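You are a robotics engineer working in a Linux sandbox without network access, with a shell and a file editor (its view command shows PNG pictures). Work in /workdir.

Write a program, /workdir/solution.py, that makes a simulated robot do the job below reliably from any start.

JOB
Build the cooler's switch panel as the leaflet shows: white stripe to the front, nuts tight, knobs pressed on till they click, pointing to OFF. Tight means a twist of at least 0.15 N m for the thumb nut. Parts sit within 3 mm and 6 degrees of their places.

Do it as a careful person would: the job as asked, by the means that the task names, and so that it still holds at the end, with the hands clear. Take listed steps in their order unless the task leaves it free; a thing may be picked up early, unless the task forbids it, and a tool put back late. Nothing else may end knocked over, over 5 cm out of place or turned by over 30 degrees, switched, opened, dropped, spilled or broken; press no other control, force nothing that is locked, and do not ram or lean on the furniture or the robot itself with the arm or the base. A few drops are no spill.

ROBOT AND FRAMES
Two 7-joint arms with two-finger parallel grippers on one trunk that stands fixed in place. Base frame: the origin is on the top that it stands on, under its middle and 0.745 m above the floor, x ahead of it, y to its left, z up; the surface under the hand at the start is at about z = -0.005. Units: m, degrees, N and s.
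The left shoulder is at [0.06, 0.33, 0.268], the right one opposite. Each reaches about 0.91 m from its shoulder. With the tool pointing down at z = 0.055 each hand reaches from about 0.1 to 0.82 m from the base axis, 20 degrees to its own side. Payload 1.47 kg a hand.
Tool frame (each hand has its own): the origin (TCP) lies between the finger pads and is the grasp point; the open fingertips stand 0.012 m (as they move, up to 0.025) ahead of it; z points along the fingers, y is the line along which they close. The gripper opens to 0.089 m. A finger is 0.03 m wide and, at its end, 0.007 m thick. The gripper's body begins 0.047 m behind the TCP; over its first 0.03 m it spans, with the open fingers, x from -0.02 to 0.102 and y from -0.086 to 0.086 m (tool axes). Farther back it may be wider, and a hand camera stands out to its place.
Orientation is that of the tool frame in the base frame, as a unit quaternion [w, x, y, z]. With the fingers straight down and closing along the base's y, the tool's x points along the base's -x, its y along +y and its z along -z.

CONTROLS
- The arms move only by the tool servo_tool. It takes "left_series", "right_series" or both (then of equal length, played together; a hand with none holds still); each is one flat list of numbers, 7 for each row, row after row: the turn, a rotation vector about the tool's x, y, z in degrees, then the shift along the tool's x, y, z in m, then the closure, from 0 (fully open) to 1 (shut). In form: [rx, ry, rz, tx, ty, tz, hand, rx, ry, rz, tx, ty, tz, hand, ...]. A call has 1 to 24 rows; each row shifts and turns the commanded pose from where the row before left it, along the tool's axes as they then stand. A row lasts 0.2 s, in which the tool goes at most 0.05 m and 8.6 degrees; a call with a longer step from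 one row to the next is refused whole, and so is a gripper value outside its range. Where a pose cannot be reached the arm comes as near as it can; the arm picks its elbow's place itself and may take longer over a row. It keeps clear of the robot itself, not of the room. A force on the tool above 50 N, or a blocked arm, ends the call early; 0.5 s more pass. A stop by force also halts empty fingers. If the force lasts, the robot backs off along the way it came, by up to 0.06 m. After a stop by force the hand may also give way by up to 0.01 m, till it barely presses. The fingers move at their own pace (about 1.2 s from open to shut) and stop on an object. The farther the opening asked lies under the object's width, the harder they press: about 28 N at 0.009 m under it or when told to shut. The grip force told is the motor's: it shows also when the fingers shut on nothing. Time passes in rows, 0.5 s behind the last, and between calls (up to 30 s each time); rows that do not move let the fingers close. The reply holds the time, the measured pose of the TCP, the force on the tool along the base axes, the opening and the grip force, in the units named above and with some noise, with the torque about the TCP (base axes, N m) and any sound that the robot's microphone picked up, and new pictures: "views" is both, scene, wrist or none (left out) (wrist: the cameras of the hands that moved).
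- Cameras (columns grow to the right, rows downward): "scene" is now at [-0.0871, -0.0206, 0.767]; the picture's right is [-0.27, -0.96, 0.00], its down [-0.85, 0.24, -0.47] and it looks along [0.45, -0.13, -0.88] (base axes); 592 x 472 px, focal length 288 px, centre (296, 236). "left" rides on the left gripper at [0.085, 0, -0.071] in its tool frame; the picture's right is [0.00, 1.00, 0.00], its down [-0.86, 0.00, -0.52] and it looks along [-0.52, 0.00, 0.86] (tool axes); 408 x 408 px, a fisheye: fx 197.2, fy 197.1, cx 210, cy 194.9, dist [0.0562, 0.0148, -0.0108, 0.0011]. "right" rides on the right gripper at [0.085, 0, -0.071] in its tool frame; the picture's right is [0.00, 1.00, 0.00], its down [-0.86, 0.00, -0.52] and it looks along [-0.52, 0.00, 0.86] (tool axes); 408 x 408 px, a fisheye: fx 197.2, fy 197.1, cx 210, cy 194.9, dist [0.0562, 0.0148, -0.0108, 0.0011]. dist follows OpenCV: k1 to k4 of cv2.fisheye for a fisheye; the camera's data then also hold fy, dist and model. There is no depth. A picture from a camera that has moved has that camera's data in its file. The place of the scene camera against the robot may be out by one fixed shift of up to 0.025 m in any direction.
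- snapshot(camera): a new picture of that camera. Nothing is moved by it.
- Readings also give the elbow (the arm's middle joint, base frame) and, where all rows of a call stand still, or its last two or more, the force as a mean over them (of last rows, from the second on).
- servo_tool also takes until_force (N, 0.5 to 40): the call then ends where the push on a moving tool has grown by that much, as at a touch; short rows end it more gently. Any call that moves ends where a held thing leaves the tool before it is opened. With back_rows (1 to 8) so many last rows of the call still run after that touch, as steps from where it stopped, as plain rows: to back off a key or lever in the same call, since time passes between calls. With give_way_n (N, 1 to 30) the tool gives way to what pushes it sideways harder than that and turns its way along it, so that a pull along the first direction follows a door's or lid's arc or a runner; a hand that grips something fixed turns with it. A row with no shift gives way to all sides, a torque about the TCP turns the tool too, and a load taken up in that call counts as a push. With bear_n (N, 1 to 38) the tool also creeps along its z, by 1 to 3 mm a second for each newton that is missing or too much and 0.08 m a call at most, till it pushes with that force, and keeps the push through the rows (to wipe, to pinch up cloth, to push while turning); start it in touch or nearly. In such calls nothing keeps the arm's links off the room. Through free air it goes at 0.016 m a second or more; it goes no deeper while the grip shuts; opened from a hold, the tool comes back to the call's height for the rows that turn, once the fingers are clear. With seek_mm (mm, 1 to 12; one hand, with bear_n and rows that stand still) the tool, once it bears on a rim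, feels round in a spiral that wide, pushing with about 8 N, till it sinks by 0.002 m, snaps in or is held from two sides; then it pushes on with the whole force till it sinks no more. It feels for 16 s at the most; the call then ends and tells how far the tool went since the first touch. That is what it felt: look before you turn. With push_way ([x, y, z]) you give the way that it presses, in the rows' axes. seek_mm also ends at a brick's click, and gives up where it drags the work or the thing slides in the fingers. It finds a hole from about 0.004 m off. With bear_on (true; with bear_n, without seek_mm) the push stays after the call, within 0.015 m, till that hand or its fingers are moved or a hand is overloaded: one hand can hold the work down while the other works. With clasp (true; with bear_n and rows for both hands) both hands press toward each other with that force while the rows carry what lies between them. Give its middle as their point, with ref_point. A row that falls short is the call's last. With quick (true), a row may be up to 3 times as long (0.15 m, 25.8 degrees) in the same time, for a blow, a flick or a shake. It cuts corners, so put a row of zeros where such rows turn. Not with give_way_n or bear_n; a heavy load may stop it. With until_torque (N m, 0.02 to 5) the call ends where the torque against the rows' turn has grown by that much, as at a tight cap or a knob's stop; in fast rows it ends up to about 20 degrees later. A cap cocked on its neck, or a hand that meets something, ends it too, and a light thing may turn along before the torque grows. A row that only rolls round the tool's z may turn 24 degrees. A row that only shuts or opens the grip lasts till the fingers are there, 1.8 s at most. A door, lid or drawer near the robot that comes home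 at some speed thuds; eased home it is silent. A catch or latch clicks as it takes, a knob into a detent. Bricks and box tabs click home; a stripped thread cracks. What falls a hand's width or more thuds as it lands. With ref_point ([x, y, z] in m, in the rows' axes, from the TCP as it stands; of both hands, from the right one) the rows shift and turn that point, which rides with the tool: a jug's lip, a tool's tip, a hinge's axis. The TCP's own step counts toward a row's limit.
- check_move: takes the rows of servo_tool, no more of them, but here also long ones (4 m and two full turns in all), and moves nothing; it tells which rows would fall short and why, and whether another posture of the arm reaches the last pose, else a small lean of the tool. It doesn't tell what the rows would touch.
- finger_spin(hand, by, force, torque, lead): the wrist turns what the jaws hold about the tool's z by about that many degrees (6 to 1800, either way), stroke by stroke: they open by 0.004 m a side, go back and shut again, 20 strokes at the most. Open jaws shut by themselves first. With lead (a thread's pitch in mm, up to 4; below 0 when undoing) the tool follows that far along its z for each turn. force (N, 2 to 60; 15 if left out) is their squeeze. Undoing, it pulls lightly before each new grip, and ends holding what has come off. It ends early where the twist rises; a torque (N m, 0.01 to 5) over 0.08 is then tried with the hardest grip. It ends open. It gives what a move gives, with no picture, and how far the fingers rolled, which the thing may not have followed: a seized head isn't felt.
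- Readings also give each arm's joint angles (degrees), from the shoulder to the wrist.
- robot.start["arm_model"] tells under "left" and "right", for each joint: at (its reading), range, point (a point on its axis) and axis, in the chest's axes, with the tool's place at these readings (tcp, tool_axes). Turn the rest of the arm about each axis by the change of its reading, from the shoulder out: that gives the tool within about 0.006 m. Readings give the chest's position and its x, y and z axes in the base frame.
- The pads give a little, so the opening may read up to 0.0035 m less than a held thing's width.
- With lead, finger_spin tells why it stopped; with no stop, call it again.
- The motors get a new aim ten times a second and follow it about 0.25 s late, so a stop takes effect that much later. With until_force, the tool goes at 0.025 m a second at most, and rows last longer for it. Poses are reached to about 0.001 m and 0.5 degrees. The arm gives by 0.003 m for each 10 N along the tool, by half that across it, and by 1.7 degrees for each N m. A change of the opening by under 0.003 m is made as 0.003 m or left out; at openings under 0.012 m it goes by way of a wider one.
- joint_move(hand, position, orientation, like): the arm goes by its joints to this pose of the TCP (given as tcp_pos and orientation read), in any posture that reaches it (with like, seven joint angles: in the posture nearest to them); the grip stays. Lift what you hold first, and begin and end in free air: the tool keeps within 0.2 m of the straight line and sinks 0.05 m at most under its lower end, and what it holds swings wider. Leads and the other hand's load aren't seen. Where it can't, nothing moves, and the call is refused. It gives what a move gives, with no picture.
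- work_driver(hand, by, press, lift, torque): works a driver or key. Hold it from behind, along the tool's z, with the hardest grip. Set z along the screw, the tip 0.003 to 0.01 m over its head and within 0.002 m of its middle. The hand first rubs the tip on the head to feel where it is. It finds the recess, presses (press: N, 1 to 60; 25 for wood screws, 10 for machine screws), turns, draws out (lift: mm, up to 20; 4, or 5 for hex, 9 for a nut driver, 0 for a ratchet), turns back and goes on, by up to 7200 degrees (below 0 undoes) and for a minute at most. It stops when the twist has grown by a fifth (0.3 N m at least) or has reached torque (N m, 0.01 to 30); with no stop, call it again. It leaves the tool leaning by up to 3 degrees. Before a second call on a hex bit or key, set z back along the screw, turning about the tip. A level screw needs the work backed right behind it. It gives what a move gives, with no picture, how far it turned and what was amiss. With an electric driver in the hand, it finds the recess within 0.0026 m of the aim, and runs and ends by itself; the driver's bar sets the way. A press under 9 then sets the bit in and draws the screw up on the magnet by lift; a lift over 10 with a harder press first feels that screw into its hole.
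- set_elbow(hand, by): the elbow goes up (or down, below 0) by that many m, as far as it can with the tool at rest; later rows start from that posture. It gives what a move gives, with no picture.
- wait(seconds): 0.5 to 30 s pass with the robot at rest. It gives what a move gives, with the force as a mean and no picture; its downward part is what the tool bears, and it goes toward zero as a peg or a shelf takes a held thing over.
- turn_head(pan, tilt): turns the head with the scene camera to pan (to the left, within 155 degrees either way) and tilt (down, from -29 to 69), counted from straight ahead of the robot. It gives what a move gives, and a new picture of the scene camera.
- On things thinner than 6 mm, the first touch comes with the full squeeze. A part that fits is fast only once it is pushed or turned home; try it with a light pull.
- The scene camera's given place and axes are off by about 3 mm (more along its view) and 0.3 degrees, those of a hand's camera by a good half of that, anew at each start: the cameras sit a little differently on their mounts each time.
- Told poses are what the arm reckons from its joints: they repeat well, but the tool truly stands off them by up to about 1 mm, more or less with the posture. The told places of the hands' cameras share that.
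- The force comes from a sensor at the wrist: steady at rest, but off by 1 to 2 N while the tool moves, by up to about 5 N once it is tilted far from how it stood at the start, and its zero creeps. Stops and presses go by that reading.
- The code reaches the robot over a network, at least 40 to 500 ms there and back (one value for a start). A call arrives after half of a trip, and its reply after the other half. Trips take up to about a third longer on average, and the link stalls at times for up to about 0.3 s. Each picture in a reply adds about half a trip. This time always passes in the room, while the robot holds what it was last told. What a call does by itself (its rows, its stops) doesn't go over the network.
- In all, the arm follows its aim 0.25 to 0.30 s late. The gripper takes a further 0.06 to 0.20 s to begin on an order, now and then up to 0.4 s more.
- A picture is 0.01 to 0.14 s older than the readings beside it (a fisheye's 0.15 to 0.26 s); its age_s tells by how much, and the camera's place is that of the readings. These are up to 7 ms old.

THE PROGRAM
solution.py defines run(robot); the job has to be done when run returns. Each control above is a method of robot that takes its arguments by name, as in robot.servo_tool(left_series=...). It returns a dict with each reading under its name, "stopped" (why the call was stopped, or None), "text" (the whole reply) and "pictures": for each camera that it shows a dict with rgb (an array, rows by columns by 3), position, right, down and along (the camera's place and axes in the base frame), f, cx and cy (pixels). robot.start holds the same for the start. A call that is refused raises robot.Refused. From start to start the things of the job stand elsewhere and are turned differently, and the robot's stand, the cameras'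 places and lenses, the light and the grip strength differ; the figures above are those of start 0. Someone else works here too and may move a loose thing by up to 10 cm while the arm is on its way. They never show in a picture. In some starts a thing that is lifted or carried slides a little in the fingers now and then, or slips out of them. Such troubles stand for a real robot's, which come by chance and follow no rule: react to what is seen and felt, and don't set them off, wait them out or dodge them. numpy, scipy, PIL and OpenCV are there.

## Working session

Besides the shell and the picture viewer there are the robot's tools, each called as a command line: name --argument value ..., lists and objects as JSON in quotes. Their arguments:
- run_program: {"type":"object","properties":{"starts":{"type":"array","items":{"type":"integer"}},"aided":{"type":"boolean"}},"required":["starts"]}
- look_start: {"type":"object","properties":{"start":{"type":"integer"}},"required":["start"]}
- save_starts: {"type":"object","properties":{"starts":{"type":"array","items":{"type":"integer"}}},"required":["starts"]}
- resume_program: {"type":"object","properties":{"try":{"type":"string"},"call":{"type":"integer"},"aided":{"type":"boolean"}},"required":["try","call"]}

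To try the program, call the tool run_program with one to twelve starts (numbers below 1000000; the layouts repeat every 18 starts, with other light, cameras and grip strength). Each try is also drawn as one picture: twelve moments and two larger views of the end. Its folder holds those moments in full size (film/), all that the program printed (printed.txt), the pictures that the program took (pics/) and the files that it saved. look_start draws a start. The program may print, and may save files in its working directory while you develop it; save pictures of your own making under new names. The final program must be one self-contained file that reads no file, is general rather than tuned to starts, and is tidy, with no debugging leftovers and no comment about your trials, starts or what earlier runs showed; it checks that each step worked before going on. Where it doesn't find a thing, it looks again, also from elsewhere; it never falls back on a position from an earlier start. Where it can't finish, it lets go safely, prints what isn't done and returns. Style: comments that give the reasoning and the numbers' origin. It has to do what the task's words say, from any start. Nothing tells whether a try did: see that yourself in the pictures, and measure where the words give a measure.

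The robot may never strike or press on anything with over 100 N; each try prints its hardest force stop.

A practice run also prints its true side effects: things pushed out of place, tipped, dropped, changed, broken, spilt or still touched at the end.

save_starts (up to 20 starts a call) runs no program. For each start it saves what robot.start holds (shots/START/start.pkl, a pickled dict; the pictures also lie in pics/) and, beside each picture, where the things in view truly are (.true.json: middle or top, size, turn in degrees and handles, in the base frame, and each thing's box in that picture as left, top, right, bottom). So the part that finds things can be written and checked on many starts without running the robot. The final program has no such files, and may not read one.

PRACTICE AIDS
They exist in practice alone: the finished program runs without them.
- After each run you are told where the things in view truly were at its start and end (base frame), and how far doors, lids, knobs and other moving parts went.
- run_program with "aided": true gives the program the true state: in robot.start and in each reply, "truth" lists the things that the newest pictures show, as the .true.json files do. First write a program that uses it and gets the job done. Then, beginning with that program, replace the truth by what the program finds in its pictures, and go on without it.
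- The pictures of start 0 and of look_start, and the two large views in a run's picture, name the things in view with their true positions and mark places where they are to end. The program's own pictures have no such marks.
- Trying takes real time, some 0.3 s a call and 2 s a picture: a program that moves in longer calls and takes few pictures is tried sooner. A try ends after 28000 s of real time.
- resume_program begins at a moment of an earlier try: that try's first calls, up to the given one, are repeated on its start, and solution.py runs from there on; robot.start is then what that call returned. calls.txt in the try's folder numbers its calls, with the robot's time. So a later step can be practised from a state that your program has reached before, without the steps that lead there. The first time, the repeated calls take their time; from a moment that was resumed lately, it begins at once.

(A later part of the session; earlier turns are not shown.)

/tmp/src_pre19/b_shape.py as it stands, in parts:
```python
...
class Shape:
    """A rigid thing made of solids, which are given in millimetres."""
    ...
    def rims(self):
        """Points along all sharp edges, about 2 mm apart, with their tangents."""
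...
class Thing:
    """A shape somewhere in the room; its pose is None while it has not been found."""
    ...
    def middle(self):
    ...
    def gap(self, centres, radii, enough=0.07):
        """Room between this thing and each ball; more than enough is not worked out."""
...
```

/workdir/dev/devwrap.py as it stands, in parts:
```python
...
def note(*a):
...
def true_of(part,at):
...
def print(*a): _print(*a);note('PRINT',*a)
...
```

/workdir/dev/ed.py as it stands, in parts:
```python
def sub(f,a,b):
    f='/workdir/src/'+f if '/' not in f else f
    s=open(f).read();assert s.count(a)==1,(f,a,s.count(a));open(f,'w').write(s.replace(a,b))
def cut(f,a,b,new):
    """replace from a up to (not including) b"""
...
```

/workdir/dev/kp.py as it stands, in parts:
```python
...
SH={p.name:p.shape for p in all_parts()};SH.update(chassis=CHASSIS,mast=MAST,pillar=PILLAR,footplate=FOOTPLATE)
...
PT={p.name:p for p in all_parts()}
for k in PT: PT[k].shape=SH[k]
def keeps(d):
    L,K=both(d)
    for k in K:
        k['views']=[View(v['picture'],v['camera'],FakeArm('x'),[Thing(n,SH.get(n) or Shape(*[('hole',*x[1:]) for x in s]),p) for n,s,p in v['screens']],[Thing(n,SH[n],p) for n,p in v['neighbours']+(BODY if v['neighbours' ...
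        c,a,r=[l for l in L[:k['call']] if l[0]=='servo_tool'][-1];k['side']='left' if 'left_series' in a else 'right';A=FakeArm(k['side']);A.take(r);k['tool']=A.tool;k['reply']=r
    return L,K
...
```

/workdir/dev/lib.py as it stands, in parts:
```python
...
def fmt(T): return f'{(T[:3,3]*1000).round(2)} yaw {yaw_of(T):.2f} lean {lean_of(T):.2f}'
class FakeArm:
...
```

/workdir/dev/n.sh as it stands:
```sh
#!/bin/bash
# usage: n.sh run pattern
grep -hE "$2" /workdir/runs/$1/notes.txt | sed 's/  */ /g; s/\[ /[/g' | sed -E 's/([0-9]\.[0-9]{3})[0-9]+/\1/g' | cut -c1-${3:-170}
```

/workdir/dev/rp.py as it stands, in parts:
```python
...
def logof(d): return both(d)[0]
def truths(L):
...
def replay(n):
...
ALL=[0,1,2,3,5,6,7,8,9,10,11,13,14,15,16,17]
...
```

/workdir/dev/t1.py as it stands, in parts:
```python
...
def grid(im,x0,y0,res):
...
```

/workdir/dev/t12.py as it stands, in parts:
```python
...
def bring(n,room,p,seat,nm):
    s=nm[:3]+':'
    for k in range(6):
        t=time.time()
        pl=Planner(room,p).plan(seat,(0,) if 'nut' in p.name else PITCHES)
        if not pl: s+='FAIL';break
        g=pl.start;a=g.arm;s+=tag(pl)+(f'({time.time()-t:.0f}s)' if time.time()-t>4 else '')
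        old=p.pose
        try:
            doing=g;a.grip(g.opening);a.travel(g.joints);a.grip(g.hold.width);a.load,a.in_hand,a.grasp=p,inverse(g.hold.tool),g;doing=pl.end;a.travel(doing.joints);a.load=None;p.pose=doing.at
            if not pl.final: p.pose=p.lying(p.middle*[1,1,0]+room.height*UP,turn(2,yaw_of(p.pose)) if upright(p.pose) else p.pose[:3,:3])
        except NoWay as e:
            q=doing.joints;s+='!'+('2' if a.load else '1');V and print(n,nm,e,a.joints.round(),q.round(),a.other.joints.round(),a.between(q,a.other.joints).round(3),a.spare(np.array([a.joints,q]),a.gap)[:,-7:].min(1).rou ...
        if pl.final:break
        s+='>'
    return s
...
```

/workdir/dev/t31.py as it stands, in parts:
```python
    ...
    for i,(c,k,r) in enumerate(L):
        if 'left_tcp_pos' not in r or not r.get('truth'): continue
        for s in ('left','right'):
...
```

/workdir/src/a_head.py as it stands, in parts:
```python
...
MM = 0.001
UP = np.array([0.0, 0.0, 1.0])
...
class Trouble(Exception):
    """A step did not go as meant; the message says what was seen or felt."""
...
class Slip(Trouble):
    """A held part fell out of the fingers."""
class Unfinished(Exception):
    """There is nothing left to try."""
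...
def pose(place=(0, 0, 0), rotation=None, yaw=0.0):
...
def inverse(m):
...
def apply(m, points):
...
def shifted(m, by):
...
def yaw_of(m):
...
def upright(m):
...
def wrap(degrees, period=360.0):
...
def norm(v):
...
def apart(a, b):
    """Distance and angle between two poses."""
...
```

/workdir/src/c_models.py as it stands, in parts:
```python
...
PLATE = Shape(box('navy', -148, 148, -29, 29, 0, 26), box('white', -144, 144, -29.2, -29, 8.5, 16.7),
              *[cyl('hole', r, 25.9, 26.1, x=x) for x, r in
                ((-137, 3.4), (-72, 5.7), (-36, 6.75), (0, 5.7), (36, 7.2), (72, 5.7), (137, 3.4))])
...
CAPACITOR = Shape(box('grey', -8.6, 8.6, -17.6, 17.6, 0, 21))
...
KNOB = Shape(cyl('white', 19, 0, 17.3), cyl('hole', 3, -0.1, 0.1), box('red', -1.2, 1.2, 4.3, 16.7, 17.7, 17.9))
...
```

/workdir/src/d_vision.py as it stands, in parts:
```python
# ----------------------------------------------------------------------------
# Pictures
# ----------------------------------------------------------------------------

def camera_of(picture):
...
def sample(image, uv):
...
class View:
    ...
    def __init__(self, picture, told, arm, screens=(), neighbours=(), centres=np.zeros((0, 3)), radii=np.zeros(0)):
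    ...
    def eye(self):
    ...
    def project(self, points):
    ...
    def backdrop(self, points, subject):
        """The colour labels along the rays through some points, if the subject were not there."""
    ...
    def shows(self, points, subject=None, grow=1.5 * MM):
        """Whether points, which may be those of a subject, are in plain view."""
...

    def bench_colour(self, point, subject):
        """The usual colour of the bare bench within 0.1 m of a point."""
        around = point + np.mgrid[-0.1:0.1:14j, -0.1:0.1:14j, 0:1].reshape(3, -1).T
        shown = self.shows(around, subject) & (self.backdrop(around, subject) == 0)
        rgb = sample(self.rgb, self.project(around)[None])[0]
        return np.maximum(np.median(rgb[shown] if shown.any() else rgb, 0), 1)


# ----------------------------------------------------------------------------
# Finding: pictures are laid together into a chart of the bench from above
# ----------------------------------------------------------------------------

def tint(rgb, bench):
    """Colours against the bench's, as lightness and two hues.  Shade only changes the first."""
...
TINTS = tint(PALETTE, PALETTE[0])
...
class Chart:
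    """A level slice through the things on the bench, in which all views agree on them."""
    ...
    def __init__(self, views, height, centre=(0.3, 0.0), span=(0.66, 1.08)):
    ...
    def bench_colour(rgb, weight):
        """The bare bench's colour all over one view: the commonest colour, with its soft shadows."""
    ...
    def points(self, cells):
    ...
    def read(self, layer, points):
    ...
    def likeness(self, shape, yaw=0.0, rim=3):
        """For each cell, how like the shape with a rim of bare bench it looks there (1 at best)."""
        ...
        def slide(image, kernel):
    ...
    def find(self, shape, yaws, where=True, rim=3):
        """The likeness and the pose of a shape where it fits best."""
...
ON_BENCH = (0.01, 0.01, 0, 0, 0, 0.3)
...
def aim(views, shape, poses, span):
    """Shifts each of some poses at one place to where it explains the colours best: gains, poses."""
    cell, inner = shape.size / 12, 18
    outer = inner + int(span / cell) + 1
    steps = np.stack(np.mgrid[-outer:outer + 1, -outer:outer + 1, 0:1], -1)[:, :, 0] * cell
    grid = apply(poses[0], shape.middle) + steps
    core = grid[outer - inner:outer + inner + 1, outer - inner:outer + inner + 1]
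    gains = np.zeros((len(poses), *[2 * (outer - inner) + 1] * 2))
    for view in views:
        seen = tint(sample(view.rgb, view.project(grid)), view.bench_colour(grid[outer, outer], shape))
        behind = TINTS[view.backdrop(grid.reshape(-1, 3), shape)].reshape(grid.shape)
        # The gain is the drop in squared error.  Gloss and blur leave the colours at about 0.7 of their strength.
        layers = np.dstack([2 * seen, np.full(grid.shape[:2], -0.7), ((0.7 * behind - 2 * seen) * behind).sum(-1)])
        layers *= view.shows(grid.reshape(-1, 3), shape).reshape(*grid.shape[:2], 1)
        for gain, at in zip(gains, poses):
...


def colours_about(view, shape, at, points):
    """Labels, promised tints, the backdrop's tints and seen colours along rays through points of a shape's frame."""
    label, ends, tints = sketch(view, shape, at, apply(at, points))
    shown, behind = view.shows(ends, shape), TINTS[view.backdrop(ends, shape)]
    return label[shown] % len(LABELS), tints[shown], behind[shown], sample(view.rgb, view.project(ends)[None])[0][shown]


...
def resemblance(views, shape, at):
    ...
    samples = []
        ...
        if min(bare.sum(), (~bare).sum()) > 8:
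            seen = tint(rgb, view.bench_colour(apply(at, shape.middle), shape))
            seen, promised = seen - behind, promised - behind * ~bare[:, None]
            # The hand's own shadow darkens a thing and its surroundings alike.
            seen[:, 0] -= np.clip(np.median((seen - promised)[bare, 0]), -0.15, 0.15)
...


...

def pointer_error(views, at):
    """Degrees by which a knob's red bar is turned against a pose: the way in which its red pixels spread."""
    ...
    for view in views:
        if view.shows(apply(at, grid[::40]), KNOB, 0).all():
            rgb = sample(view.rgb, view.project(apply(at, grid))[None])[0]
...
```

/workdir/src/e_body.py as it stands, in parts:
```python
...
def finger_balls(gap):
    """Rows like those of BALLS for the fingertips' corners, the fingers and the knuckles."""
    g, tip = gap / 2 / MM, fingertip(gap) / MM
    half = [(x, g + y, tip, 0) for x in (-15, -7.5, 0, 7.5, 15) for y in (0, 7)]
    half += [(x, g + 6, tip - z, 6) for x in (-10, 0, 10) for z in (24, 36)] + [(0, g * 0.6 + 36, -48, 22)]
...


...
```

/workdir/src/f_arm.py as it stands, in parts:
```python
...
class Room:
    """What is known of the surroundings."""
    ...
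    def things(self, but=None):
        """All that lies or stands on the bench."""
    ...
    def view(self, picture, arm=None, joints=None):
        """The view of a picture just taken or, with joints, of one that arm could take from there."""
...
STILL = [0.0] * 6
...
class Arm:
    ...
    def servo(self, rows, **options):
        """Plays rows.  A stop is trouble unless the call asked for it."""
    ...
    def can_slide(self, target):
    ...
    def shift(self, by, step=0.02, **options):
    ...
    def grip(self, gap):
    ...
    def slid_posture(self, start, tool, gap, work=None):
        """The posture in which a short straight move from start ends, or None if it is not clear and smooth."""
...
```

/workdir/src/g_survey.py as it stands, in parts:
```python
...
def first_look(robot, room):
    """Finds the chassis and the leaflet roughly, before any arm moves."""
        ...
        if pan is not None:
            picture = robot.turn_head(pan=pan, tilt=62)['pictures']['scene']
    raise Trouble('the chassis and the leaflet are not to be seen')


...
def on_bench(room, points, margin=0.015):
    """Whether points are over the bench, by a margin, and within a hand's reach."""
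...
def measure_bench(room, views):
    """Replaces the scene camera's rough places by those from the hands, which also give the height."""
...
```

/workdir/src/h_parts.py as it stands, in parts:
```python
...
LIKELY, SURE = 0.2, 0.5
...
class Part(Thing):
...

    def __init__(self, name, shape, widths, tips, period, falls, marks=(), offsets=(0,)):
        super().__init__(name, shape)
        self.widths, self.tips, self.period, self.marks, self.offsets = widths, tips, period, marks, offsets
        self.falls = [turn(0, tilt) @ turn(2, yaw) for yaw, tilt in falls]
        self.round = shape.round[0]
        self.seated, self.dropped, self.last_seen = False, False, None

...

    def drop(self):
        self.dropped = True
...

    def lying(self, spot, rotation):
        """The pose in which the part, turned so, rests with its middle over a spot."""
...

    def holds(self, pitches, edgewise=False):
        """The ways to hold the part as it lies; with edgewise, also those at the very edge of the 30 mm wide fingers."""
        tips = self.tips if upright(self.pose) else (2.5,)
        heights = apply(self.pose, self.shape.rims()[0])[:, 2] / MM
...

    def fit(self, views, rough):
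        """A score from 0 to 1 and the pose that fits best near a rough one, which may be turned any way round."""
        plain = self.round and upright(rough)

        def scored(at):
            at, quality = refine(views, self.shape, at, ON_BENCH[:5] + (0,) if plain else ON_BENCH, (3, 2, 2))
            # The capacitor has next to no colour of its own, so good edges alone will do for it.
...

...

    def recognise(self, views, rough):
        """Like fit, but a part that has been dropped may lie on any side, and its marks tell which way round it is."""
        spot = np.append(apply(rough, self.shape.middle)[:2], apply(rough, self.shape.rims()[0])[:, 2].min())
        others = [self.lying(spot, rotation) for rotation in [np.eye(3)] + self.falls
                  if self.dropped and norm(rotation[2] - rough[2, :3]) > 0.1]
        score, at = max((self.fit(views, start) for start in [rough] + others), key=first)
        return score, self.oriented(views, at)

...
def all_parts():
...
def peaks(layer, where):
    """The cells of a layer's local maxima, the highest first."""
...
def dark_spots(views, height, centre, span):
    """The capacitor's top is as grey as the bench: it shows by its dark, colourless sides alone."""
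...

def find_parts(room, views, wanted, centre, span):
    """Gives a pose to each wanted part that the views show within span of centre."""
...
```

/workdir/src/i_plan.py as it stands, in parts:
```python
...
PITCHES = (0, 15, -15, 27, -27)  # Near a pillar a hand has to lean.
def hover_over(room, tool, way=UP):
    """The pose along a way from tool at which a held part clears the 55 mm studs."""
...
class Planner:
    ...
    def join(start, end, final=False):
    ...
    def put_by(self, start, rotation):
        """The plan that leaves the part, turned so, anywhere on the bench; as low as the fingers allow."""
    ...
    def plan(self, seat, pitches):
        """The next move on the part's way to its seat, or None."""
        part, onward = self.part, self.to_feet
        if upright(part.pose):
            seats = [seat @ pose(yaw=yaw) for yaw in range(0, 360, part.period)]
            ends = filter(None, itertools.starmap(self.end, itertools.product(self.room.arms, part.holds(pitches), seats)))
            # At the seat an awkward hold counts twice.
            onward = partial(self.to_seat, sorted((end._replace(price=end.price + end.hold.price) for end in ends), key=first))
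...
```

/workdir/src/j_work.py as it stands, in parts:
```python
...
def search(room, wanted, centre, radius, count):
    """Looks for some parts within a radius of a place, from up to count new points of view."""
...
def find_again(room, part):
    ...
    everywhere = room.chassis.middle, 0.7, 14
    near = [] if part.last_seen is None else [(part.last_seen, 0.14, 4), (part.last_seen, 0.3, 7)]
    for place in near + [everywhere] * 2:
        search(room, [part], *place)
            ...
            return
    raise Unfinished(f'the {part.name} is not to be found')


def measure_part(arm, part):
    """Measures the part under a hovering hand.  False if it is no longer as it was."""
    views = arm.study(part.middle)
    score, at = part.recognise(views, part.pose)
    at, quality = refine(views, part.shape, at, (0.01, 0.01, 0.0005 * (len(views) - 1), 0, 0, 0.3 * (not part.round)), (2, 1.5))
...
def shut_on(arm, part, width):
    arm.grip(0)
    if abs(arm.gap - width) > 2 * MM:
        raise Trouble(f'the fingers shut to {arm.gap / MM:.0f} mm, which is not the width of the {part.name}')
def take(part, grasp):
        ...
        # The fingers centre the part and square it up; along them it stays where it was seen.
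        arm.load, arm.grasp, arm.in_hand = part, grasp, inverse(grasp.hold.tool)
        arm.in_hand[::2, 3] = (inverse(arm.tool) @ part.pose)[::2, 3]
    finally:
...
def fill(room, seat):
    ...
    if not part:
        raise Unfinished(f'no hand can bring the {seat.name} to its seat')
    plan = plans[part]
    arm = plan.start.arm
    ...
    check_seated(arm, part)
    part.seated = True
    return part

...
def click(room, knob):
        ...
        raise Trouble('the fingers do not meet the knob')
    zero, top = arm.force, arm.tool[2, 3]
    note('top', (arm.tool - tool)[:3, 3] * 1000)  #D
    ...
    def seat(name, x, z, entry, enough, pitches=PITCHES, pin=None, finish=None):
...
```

```bash
cd /workdir/dev && ./n.sh 020_start59 'knob|top|press|touch|seek' 150 | awk -F'[#\\]]' '$2>540' | grep -v cand | head -40
```

```text
[969/1167#542] grip pointer knob 0.037 [-0.841 -0.285 -0.216] [-0.5 0.6 0.8]
[989/1189#556] touch 3 [-0.151 0.089 7.951] [-0.8 0.6 1.1] T[-0.5 0.6 2.8 y0.2 l0]
[994/1197#557] touch 8 [-0.651 0.389 -0.448] [-0.8 0.5 2. ] T[-0.0 0.3 3.2 y0.2 l0]
[1002/1206#563] sits pointer knob 0.846 -0.316 T[-0.6 0.6 2.8 y-0.0 l0]
[1016/1222#569] measure pointer knob 2 0.762 0.955 <[330.4 -226.7 36.8] y-43.8 l0.0> 1.051 0.467 T[-0.4 -0.3 2.2 y-0.2 l0]
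[1026/1228#574] top [0.573 1.044 2.238]
[1027/1230#575] press [0.3 0.4 1.7] 0.1
[1028/1232#576] press [-0.4 0.7 4.9] 0.3
[1029/1234#577] press [-2.3 -0.2 7.9] 0.2
[1030/1235#578] press [-2.6 0.3 11.4] 0.3
[1031/1237#579] press [-3.5 0. 14. ] 0.3
[1032/1239#580] press [-2.6 -0.9 15.7] 0.4
[1033/1240#581] press [-3.4 -1.7 18.4] 0.4
[1034/1243#582] press [-4.5 0.2 20.4] 0.5
[1035/1244#583] press [-3.4 -0.7 22.2] 0.5
[1036/1246#584] press [-3.6 -2.3 26.3] 0.5
[1037/1248#585] press [-4.4 -0.5 28.4] 0.6
[1038/1249#586] press snap [-3.4 -1.6 28.5] 1.8
[1045/1259#591] measure pointer knob 2 0.716 0.938 <[327.8 -226.7 35.8] y-47.9 l0.0> 2.829 4.069 T[0.2 -0.3 2.2 y-0.1 l0]
[1050/1263#592] PLAN pointer knob right 71.52 True <[0. 0. 27.8] y45.0 l180.0> [-22. -15. 11. 152. 4. 42. -52.] [9. -18. 1. 154. 0. 44. 8.]
[1063/1273#598] measure pointer knob 2 0.625 0.890 <[392.8 -400.3 -4.6] y-10.6 l0.0> 1.121 2.577 T[0.2 -0.7 2.6 y-0.4 l0]
[1072/1278#603] grip pointer knob 0.037 [-0.185 -1.010 -0.999] [-0.5 1. 1.1]
[1089/1298#616] touch 3 [-1.108 0.095 8.075] [-0.3 0.6 1. ] T[-0.3 -0.1 1.7 y-0.1 l0]
[1093/1305#617] touch 8 [-0.708 0.395 0.775] [-0.5 0.5 2. ] T[0.3 -0.4 2.0 y-0.1 l0]
[1102/1315#623] sits pointer knob 0.807 0.240 T[-0.5 -0.1 2.0 y-0.0 l0]
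[1117/1330#629] measure pointer knob 2 0.829 0.95 <[380.5 -277. 37. ] y-44.1 l0.0> 1.329 0.385 T[0.5 -1.0 2.0 y0.1 l0]
[1127/1336#634] top [0.195 1.097 1.899]
[1128/1338#635] press [-0.4 0. 1.7] 0.1
[1129/1340#636] press [-0.2 -0.4 3.5] 0.1
[1130/1342#637] press [-0.6 0.9 5.6] 0.2
[1131/1344#638] press [-3.1 0.8 10.8] 0.3
[1132/1346#639] press [-4.3 1. 13.2] 0.1
[1133/1347#640] press [-3.7 0.2 14.9] 0.2
[1134/1349#641] press [-2.9 -0.6 16.4] 0.2
[1135/1351#642] press [-3.8 -0.9 18.8] 0.3
[1136/1353#643] press [-3.1 -1.5 20.3] 0.3
[1137/1355#644] press [-3.8 0.3 22.5] 0.3
[1138/1357#645] press [-4.3 -0.4 26.4] 0.5
[1139/1359#646] press snap [-2.9 -1.1 26.4] 1.5
[1146/1369#651] measure pointer knob 2 0.745 0.956 <[379.1 -276.8 35.7] y-43.9 l0.0> 1.998 0.278 T[-0.1 -0.2 2.3 y-0.1 l0]
```

```bash
cd /workdir/dev && cat > t52.py <<'E'
import glob,re,sys,numpy as np
R=[]
for f in sorted(sum([glob.glob(f'/workdir/runs/{g}/notes.txt') for g in sys.argv[1:]],[])):
    L=open(f).read().split('\n')
    for i,l in enumerate(L[:-1]):
        if 'press snap' in l and 'measure' in L[i+1]:
            m=re.search(r'> (\S+) (\S+) T',L[i+1]);F=re.search(r'snap \[(.*)\]',l)[1].split()
            R.append((float(m[2]),float(m[1]),f.split('/')[-2][-7:],F))
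R.sort(reverse=True);print(len(R),np.round([r[0] for r in R],1));print(R[:5])
E
python t52.py '019*' '020*'; python - <<'E'
import sys;sys.path.insert(0,'/workdir/dev')
from rp import *
L=logof('020_start59')
for i in range(573,589):
    c,k,r=L[i];s='left' if 'left_series' in k else 'right'
    if c=='servo_tool':
        A=FakeArm(s);A.take(r);print(i,fmt(A.tool),r[s+'_torque'],r[s+'_wrist_force'])
E
```

```text
38 [4.1 1.1 1.  1.  1.  1.  1.  0.8 0.7 0.6 0.6 0.5 0.5 0.4 0.4 0.3 0.3 0.3
 0.2 0.2 0.2 0.2 0.2 0.2 0.2 0.1 0.1 0.1 0.  0.  0.  0.  0.  0.  0.  0.
 0.  0. ]
[(4.069, 2.829, 'start59', ['-3.4', '-1.6', '28.5']), (1.105, 1.548, 'start65', ['-3.1', '-0.6', '16.6']), (1.031, 1.624, 'start63', ['-0.4', '-1.8', '29.1']), (1.0, 3.259, 'start45', ['-1.4', '-3.4', '21.5']), (1.0, 1.803, 'start49', ['-1.', '2.6', '15.1'])]
573 [ 331.  -225.7   81.4] yaw -58.82 lean 180.00 [-0.05, -0.08, -0.02] [-0.8, 0.4, 1.7]
574 [ 330.7 -226.1   81.3] yaw -58.82 lean 180.00 [-0.18, -0.13, -0.02] [-0.5, 0.8, 3.4]
575 [ 331.  -225.6   81.1] yaw -58.82 lean 179.84 [-0.03, 0.0, -0.01] [-1.2, 1.1, 6.6]
576 [ 331.1 -225.5   81.2] yaw -58.82 lean 180.00 [-0.12, -0.01, -0.01] [-3.1, 0.2, 9.6]
577 [ 331.  -225.5   81.1] yaw -58.82 lean 179.84 [-0.12, 0.0, -0.02] [-3.4, 0.7, 13.1]
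578 [ 331.1 -225.5   81.1] yaw -58.82 lean 179.84 [-0.12, 0.02, -0.02] [-4.3, 0.4, 15.7]
579 [ 331.  -225.4   81. ] yaw -58.82 lean 179.74 [-0.16, 0.01, -0.02] [-3.4, -0.5, 17.4]
580 [ 331.1 -225.3   81. ] yaw -58.82 lean 179.74 [-0.17, 0.03, -0.02] [-4.2, -1.3, 20.1]
581 [ 331.1 -225.4   80.9] yaw -58.82 lean 179.74 [-0.13, 0.07, -0.02] [-5.3, 0.6, 22.1]
582 [ 331.1 -225.4   80.9] yaw -58.82 lean 179.59 [-0.17, 0.06, -0.02] [-4.2, -0.3, 23.9]
583 [ 331.1 -225.6   80.9] yaw -58.82 lean 179.43 [-0.2, 0.04, -0.02] [-4.4, -1.9, 28.0]
584 [ 331.1 -225.7   80.8] yaw -58.82 lean 179.43 [-0.17, 0.07, -0.03] [-5.2, -0.1, 30.1]
585 [ 330.6 -225.9   79.6] yaw -58.82 lean 179.27 [-0.14, 0.06, -0.02] [-4.2, -1.2, 30.2]
586 [ 325.3 -227.4  126.3] yaw -58.82 lean 179.89 [-0.09, -0.09, -0.02] [-0.5, 0.8, 0.9]
587 [ 325.3 -227.2  126.1] yaw -58.82 lean 180.00 [-0.11, -0.09, -0.02] [-0.5, 0.8, 0.9]
```

```bash
cd /workdir/dev && cat > /tmp/e.py <<'E'
import sys;sys.path.insert(0,'/workdir/dev')
from ed import *
cut('d_vision.py',"    def bench_colour(self, point, subject):","# -----------------------------------------------------------------------"+"-----\n# Finding",'''    def colours_near(self, point, subject):
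        """The bare bench's usual colour within 0.1 m of a point, and each label's tint as it looks there."""
        around = point + np.mgrid[-0.1:0.1:16j, -0.1:0.1:16j, 0:1].reshape(3, -1).T
        label = np.where(self.shows(around, subject), self.backdrop(around, subject), -1)
        rgb = sample(self.rgb, self.project(around)[None])[0]
        bench, tints = np.maximum(np.median(rgb[label == 0] if (label == 0).any() else rgb, 0), 1), TINTS.copy()
        for k in np.flatnonzero(np.bincount(label[label > 0]) >= 8):
            tints[k] = tint(np.median(rgb[label == k], 0), bench)
        return bench, tints


''')
sub('d_vision.py','''        seen = tint(sample(view.rgb, view.project(grid)), view.bench_colour(grid[outer, outer], shape))
        behind = TINTS[view.backdrop(''','''        bench, usual = view.colours_near(grid[outer, outer], shape)
        seen = tint(sample(view.rgb, view.project(grid)), bench)
        behind = usual[view.backdrop(''')
sub('d_vision.py',"the backdrop's tints and seen","the backdrop's labels and seen")
sub('d_vision.py',"TINTS[view.backdrop(ends, shape)]","view.backdrop(ends, shape)")
sub('d_vision.py','''            seen = tint(rgb, view.bench_colour(apply(at, shape.middle), shape))
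            seen, promised = seen - behind, promised - behind * ~bare[:, None]
''','''            bench, usual = view.colours_near(apply(at, shape.middle), shape)
            seen, promised = tint(rgb, bench) - usual[behind], promised - usual[behind] * ~bare[:, None]
''')
sub('e_body.py',"for y in (0, 7)]","for y in (-4, 0, 3.5, 7)]")
sub('e_body.py',"for the fingertips' corners, the fingers and the knuckles.","for the fingertips with 4 mm of their way, the fingers and the knuckles.")
cut('h_parts.py',"        self.seated, self.dropped, self.last_seen","    def drop(self)",'''        self.seated, self.dropped, self.lost_at = False, False, []

    def lose(self):
        self.lost_at.append(self.pose)
        self.pose = None

''')
sub('h_parts.py',"tips = self.tips if upright(self.pose) else (2.5,)","tips = self.tips + (self.tips[-1] + 4,) * self.dropped if upright(self.pose) else (2.5, 5, 8, 12, 18)")
sub('h_parts.py','''        plain = self.round and upright(rough)
''','''        plain = self.round and upright(rough)
        spread = (0.01, 0.01, 0.01 * self.dropped, 0, 0, 0.3 * (not plain))
''')
sub('h_parts.py',"ON_BENCH[:5] + (0,) if plain else ON_BENCH, (3, 2, 2))","spread, (3, 2, 2))")
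cut('h_parts.py',"def find_parts(",None,'''def nearest(views, place):
    """The five nearest views of a place."""
    shown = [view for view in views if view.shows(place[None] + 0.016 * UP)[0]]
    return sorted(shown, key=lambda view: norm(view.eye - place))[:5] or views[-1:]


def stand_outs(views, part, poses, count):
    """The few poses, each within 40 mm of a given one, at which a part best explains what differs from the backdrop."""
    aims = sorted((aim(nearest(views, at[:3, 3]), part.shape, [at], 0.04) for at in poses), key=lambda found: -found[0][0])
    return [at for (gain,), (at,) in aims[:count] if gain > 0]


def find_parts(room, views, wanted, centre, span):
    """Gives a pose to each wanted part that the views show within span of centre."""
    chart = Chart(views, room.height + 0.016, centre, (span, span))
    ground = chart.points(np.stack(np.indices(chart.weight.shape), -1)) - 0.016 * UP
    free = (chart.weight > 1) & on_bench(room, ground)
    for thing in room.body + room.things():
        free &= thing.gap(ground + 3 * MM * UP, 0.006, 0) > 0
    dark = np.any([footplate.gap(ground, 0.01, 0) < 0 for footplate in room.footplates], 0)
    corners = [pose([*(footplate.middle[:2] + (x, y)), room.height]) for footplate in room.footplates
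               for x in (-0.07, 0.07) for y in (-0.06, 0, 0.06)]
    corners = [at for at in corners if np.abs(at[:2, 3] - centre[:2]).max() < span]

    def hints(part):
        """Rough poses that are worth a fit."""
        if part.shape is PLATE:
            yield shifted(chart.find(PLATE, range(0, 180, 4), free, rim=10)[1], -0.016 * UP)
        else:
            layer = dark_spots(views, room.height, centre, span) if part.shape is CAPACITOR else chart.likeness(part.shape)
            # The footplates' dark corners look like dark parts, and must not crowd out the other hints.
            yield from (pose(ground[cell]) for cell in peaks(layer, free & ~dark)[:6] + peaks(layer, free & dark)[:3])
            yield from stand_outs(views, part, corners, 2)
        if part.dropped:
            # It may lie on the chassis, on its frames, on the switches or on the plate.
            places = [[x, 0, z] for x in np.linspace(-0.13, 0.13, 5) for z in (0.011, 0.018, 0.027, 0.037, 0.05)]
            yaw = yaw_of(part.lost_at[-1])
            yield from stand_outs(views, part, [pose(place, yaw=yaw) for place in apply(room.chassis.pose, places)], 3)

    for part in sorted(wanted, key=lambda p: (p.shape is CAPACITOR, -p.shape.size)):
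        best = LIKELY
        for rough in hints(part):
            score, at = part.recognise(nearest(views, rough[:3, 3]), rough)
            # A place where the part has been missed before may hold a mere look-alike.
            score -= 0.1 * sum(apart(at, lost)[0] < 0.025 for lost in part.lost_at)
            rim = apply(at, part.shape.rims()[0])
            if min(thing.gap(rim, 0).min() for thing in room.body + room.things(part)) > -5 * MM: note('cand', part.name, score, at, true_of(part, at))  #D
            if score > best and min(thing.gap(rim, 0).min() for thing in room.body + room.things(part)) > -5 * MM:
                best, part.pose = score, at
            if best > SURE:
                break
        if part.pose is not None:
            free &= part.gap(ground, 0.008, 0) > 0
            note('found', part.name, best, part.pose, true_of(part, part.pose))  #D
''')
sub('j_work.py',"    near = [] if part.last_seen is None else [(part.last_seen, 0.14, 4), (part.last_seen, 0.3, 7)]\n",
"    near = [(at[:3, 3], radius, count) for at in part.lost_at[-1:] for radius, count in ((0.14, 4), (0.3, 7))]\n")
sub('j_work.py',"is not to be found')","is nowhere to be found within reach')")
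sub('j_work.py','''        raise Unfinished(f'no hand can bring the {seat.name} to its seat')
''','''        for part in plans:
            part.lose()
        raise Trouble(f'no hand can bring what looks like the {seat.name} to its seat')
''')
cut('j_work.py',"    zero, top = arm.force","\n\n# ----------------------------------------------------------------------------\n# The job",'''    zero, top, pressed = arm.force, arm.tool[2, 3], np.zeros(3)
    note('top', (arm.tool - tool)[:3, 3] * 1000)  #D
    while 'snap' not in room.heard and (arm.force - zero)[2] < 40 and top - arm.tool[2, 3] < 4 * MM:
        # The arm gives 0.3 mm a newton along the tool and half that across: 4 N more, and none sideways.
        step = np.append((arm.force - zero)[:2] * 0.15 * MM, -1.2 * MM)
        arm.shift(step)
        pressed += step
        note('press', room.heard, arm.force - zero, (top - arm.tool[2, 3]) * 1000)  #D
    # The arm is eased off the way that it was tensed, or it would drag the knob round.
    arm.shift(-pressed, 0.004)
    arm.shift((hover_over(room, arm.tool) - arm.tool)[:3, 3])
    measure_part(arm, knob)  #D
    if 'snap' not in room.heard:
        raise Trouble('the knob does not click')
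    return knob
''')
E
python /tmp/e.py; cat > t8.py <<'E'
from rp import *
import re
from multiprocessing import Pool
lib.true_of=lambda *a:''
def replay2(d):
    L=logof(d);n=int(re.search(r'#(\d+)\] chassis',open(f'/workdir/runs/{d}/notes.txt').read())[1]);tr=truths(L[:n+12]);L=L[:n]
    rb=R(L[0][2]);heads=[r for c,k,r in L if c=='turn_head'];rb.turn_head=lambda **k:heads.pop(0);room=Room(rb);first_look(rb,room)
    views=[room.view(a.picture,a) for a in room.arms]
    for _,k,r in L[1:]:
        if 'left_tcp_pos' not in r: continue
        for a in room.arms: a.read(r)
        for a in room.arms:
            if a.side in r.get('pictures',{}): views.append(room.view(r['pictures'][a.side],a))
    return room,views,tr,L
def one(d):
    room,views,tr,L=replay(d) if isinstance(d,int) else replay2(d);N=[];lib.note=lambda *a:N.append(a);measure_bench(room,views);t=time.time()
    find_parts(room,views,room.parts,room.chassis.middle,0.66);out=[]
    def err(name,T):
        c=min([t for t in tr if t['name']==name] or [dict(T=np.eye(4))],key=lambda t:norm((t['T']-T)[:2,3]));return norm((c['T']-T)[:2,3])*1000,wrap(yaw_of(T)-yaw_of(c['T']))
    C=[(a[1],a[2],err(a[1],a[3])[0]) for a in N if a[0]=='cand' and a[3] is not None]
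    F=[(p.name,*err(p.name,p.pose),p.period) if p.pose is not None else (p.name,999,0,30) for p in room.parts]
    print(str(d)[-3:],f'{time.time()-t:.0f}s',' '.join(f'{a[:3]} {e:.0f}/{wrap(y,p):.0f}' for a,e,y,p in F if e>4 or p>30 and abs(wrap(y,p))>8),end='; ',flush=True)
    return C
runs=(ALL if 'old' in sys.argv else [])+[d.split('/')[-1] for g in sys.argv[1:] for d in sorted(glob.glob('/workdir/runs/'+g))]
with Pool(2) as P: C=sum(P.map(one,runs,1),[])
print()
for name in dict.fromkeys(c[0] for c in C):
    print(name,'true',np.sort([c[1] for c in C if c[0]==name and c[2]<5])[[0,1,2,-3,-1]].round(2),'false',np.sort([0,0,0]+[c[1] for c in C if c[0]==name and c[2]>=5])[-3:].round(2))
E
OMP_NUM_THREADS=1 OPENBLAS_NUM_THREADS=1 timeout 570 python t8.py '019*' '020*'
```

```text
t37 18s ; t38 30s ; t26 54s ; t42 18s ; t43 15s ; t45 20s ; t44 53s ; t46 27s ; t49 21s ; t51 23s ; t53 15s ; rt9 17s poi 1/-35; t58 19s ; t59 37s ; t61 22s ; t60 54s ; t62 43s ; t63 44s ; t64 16s ; t65 29s ; t66 19s ; t67 19s ; t68 27s ; t69 17s ; 
face plate true [0.3  0.32 0.33 0.62 0.65] false [0 0 0]
yellow switch true [0.43 0.46 0.52 0.69 0.73] false [0.06 0.09 0.11]
black switch true [0.51 0.53 0.53 0.7  0.74] false [0.   0.14 0.26]
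blue switch true [0.49 0.5  0.5  0.68 0.73] false [0.03 0.04 0.06]
pointer knob true [0.41 0.41 0.41 0.63 0.65] false [0.11 0.11 0.16]
fuse holder true [0.59 0.59 0.6  0.79 0.82] false [0.11 0.13 0.17]
pilot lamp true [0.43 0.51 0.55 0.76 0.81] false [0.01 0.26 0.27]
thumb nut true [0.31 0.44 0.44 0.76 0.77] false [0.04 0.05 0.05]
capacitor true [0.33 0.4  0.41 0.84 0.91] false [0.22 0.32 0.37]
```

```bash
cd /workdir/dev && cat > /tmp/e.py <<'E'
import sys,re;sys.path.insert(0,'/workdir/dev')
from ed import *
for f in ('h_parts.py','j_work.py','i_plan.py'):
    p='/workdir/src/'+f;s=open(p).read();open(p,'w').write(re.sub(r'\.shape is (not )?(PLATE|KNOB|CAPACITOR)',r'.kind is \1\2',s))
sub('h_parts.py',"        super().__init__(name, shape)\n","        # With a shape of its own a part can tell itself from its twins in the backdrop.\n        super().__init__(name, Shape(*kind.solids))\n")
sub('h_parts.py',"def __init__(self, name, shape, widths","def __init__(self, name, kind, widths")
sub('h_parts.py',"        self.round = shape.round[0]\n","        self.kind, self.round = kind, kind.round[0]\n")
sub('d_vision.py',"def pointer_error(views, at):","def pointer_error(views, shape, at):")
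sub('d_vision.py',"grid[::40]), KNOB, 0)","grid[::40]), shape, 0)")
sub('h_parts.py',"pointer_error(views, at)","pointer_error(views, self.shape, at)")
sub('h_parts.py',"def fit(self, views, rough):","def fit(self, views, rough, perched):")
sub('h_parts.py',"0.01 * self.dropped, 0, 0,","0.01 * (perched and len(views) > 1), 0, 0,")
sub('h_parts.py',"def recognise(self, views, rough):","def recognise(self, views, rough, height):")
sub('h_parts.py',"self.fit(views, start) for start","self.fit(views, start, self.perched(rough, height)) for start")
sub('h_parts.py',"spot = np.append(apply(rough, self.shape.middle)[:2], apply(rough, self.shape.rims()[0])[:, 2].min())","spot = np.append(apply(rough, self.shape.middle)[:2], self.foot(rough))")
sub('h_parts.py',"    def lying(self",'''    def foot(self, at):
        return apply(at, self.shape.rims()[0])[:, 2].min()

    def perched(self, at, height):
        """Whether at a pose the part has fallen on something higher than the bench, and so may be askew."""
        return self.dropped and self.foot(at) > height + 3 * MM

    def lying(self''')
sub('h_parts.py',"rough[:3, 3]), rough)","rough[:3, 3]), rough, room.height)")
sub('j_work.py',"part.recognise(views, part.pose)","part.recognise(views, part.pose, arm.room.height)")
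sub('j_work.py',"    if abs(arm.gap - width) > 2 * MM:","    if abs(arm.gap - width) > (width / 2 if part.perched(part.pose, arm.room.height) else 2 * MM):")
sub('j_work.py',"        arm.load, arm.grasp, arm.in_hand = part, grasp, inverse(grasp.hold.tool)\n","        arm.load, arm.in_hand = part, inverse(grasp.hold.tool)\n        arm.grasp = grasp._replace(hold=grasp.hold._replace(width=min(grasp.hold.width, arm.gap)))\n")
sub('j_work.py',"    part.seated = True\n","    part.seated, part.dropped = True, False\n")
sub('i_plan.py','''        part, onward = self.part, self.to_feet
''','''        part, onward = self.part, self.to_feet
        if part.perched(part.pose, self.room.height):
            starts = sorted(self.starts(part.pose, PITCHES, True), key=first)
            return next(filter(None, (self.put_by(start, part.pose[:3, :3]) for start in starts)), None)
''')
sub('/workdir/dev/kp.py',"for k in PT: PT[k].shape=SH[k]\n","for k in PT: PT[k].shape=SH[k]\nTW={p.name:p.shape for p in all_parts()}\n")
sub('/workdir/dev/kp.py',"[Thing(n,SH[n],p) for n,p in v['neighbours']","[Thing(n,TW[n] if n==k['part'] and p is not None and (k['tag']=='search' or norm((p-k.get('prior',k['at']))[:3,3])>0.015) else SH[n],p) for n,p in v['neighbours']")
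E
python /tmp/e.py; cat > drop.py <<'E'


# ---- development only: let go of parts on purpose to practise the recovery
_lower=lower;_DR={}
def _letgo(arm):
    part=arm.load;note('LETGO',part.name,arm.tool);arm.load=None
    arm.grip(arm.gap+0.006);arm.servo([STILL]*3);arm.grip(0);part.drop();raise Slip(f'(test) let go of the {part.name}')
def lower(arm,goal,entry,enough,feel=False):
    room=arm.room
    if not _DR:
        _DR['rng']=rng=np.random.default_rng(int(abs(room.chassis.pose[0,3])*1e7));_DR['todo']=[room.parts[i] for i in rng.permutation(12)[:NDROP]]
    if feel and arm.load in _DR['todo']:
        rng=_DR['rng'];_DR['todo'].remove(arm.load)
        t=shifted(arm.tool,room.chassis.pose[:3,:3]@(rng.normal(size=3)*[0.025,0.012,0]*rng.choice([0.15,1,1])))
        if arm.slid_posture(arm.joints,t,arm.gap) is not None and arm.can_slide(t): arm.slide(t)
        _letgo(arm)
    return _lower(arm,goal,entry,enough,feel)
NDROP=6
E
cd /workdir; dev/mk.sh dev/drop.py
```

```text
2063 solution.py
```

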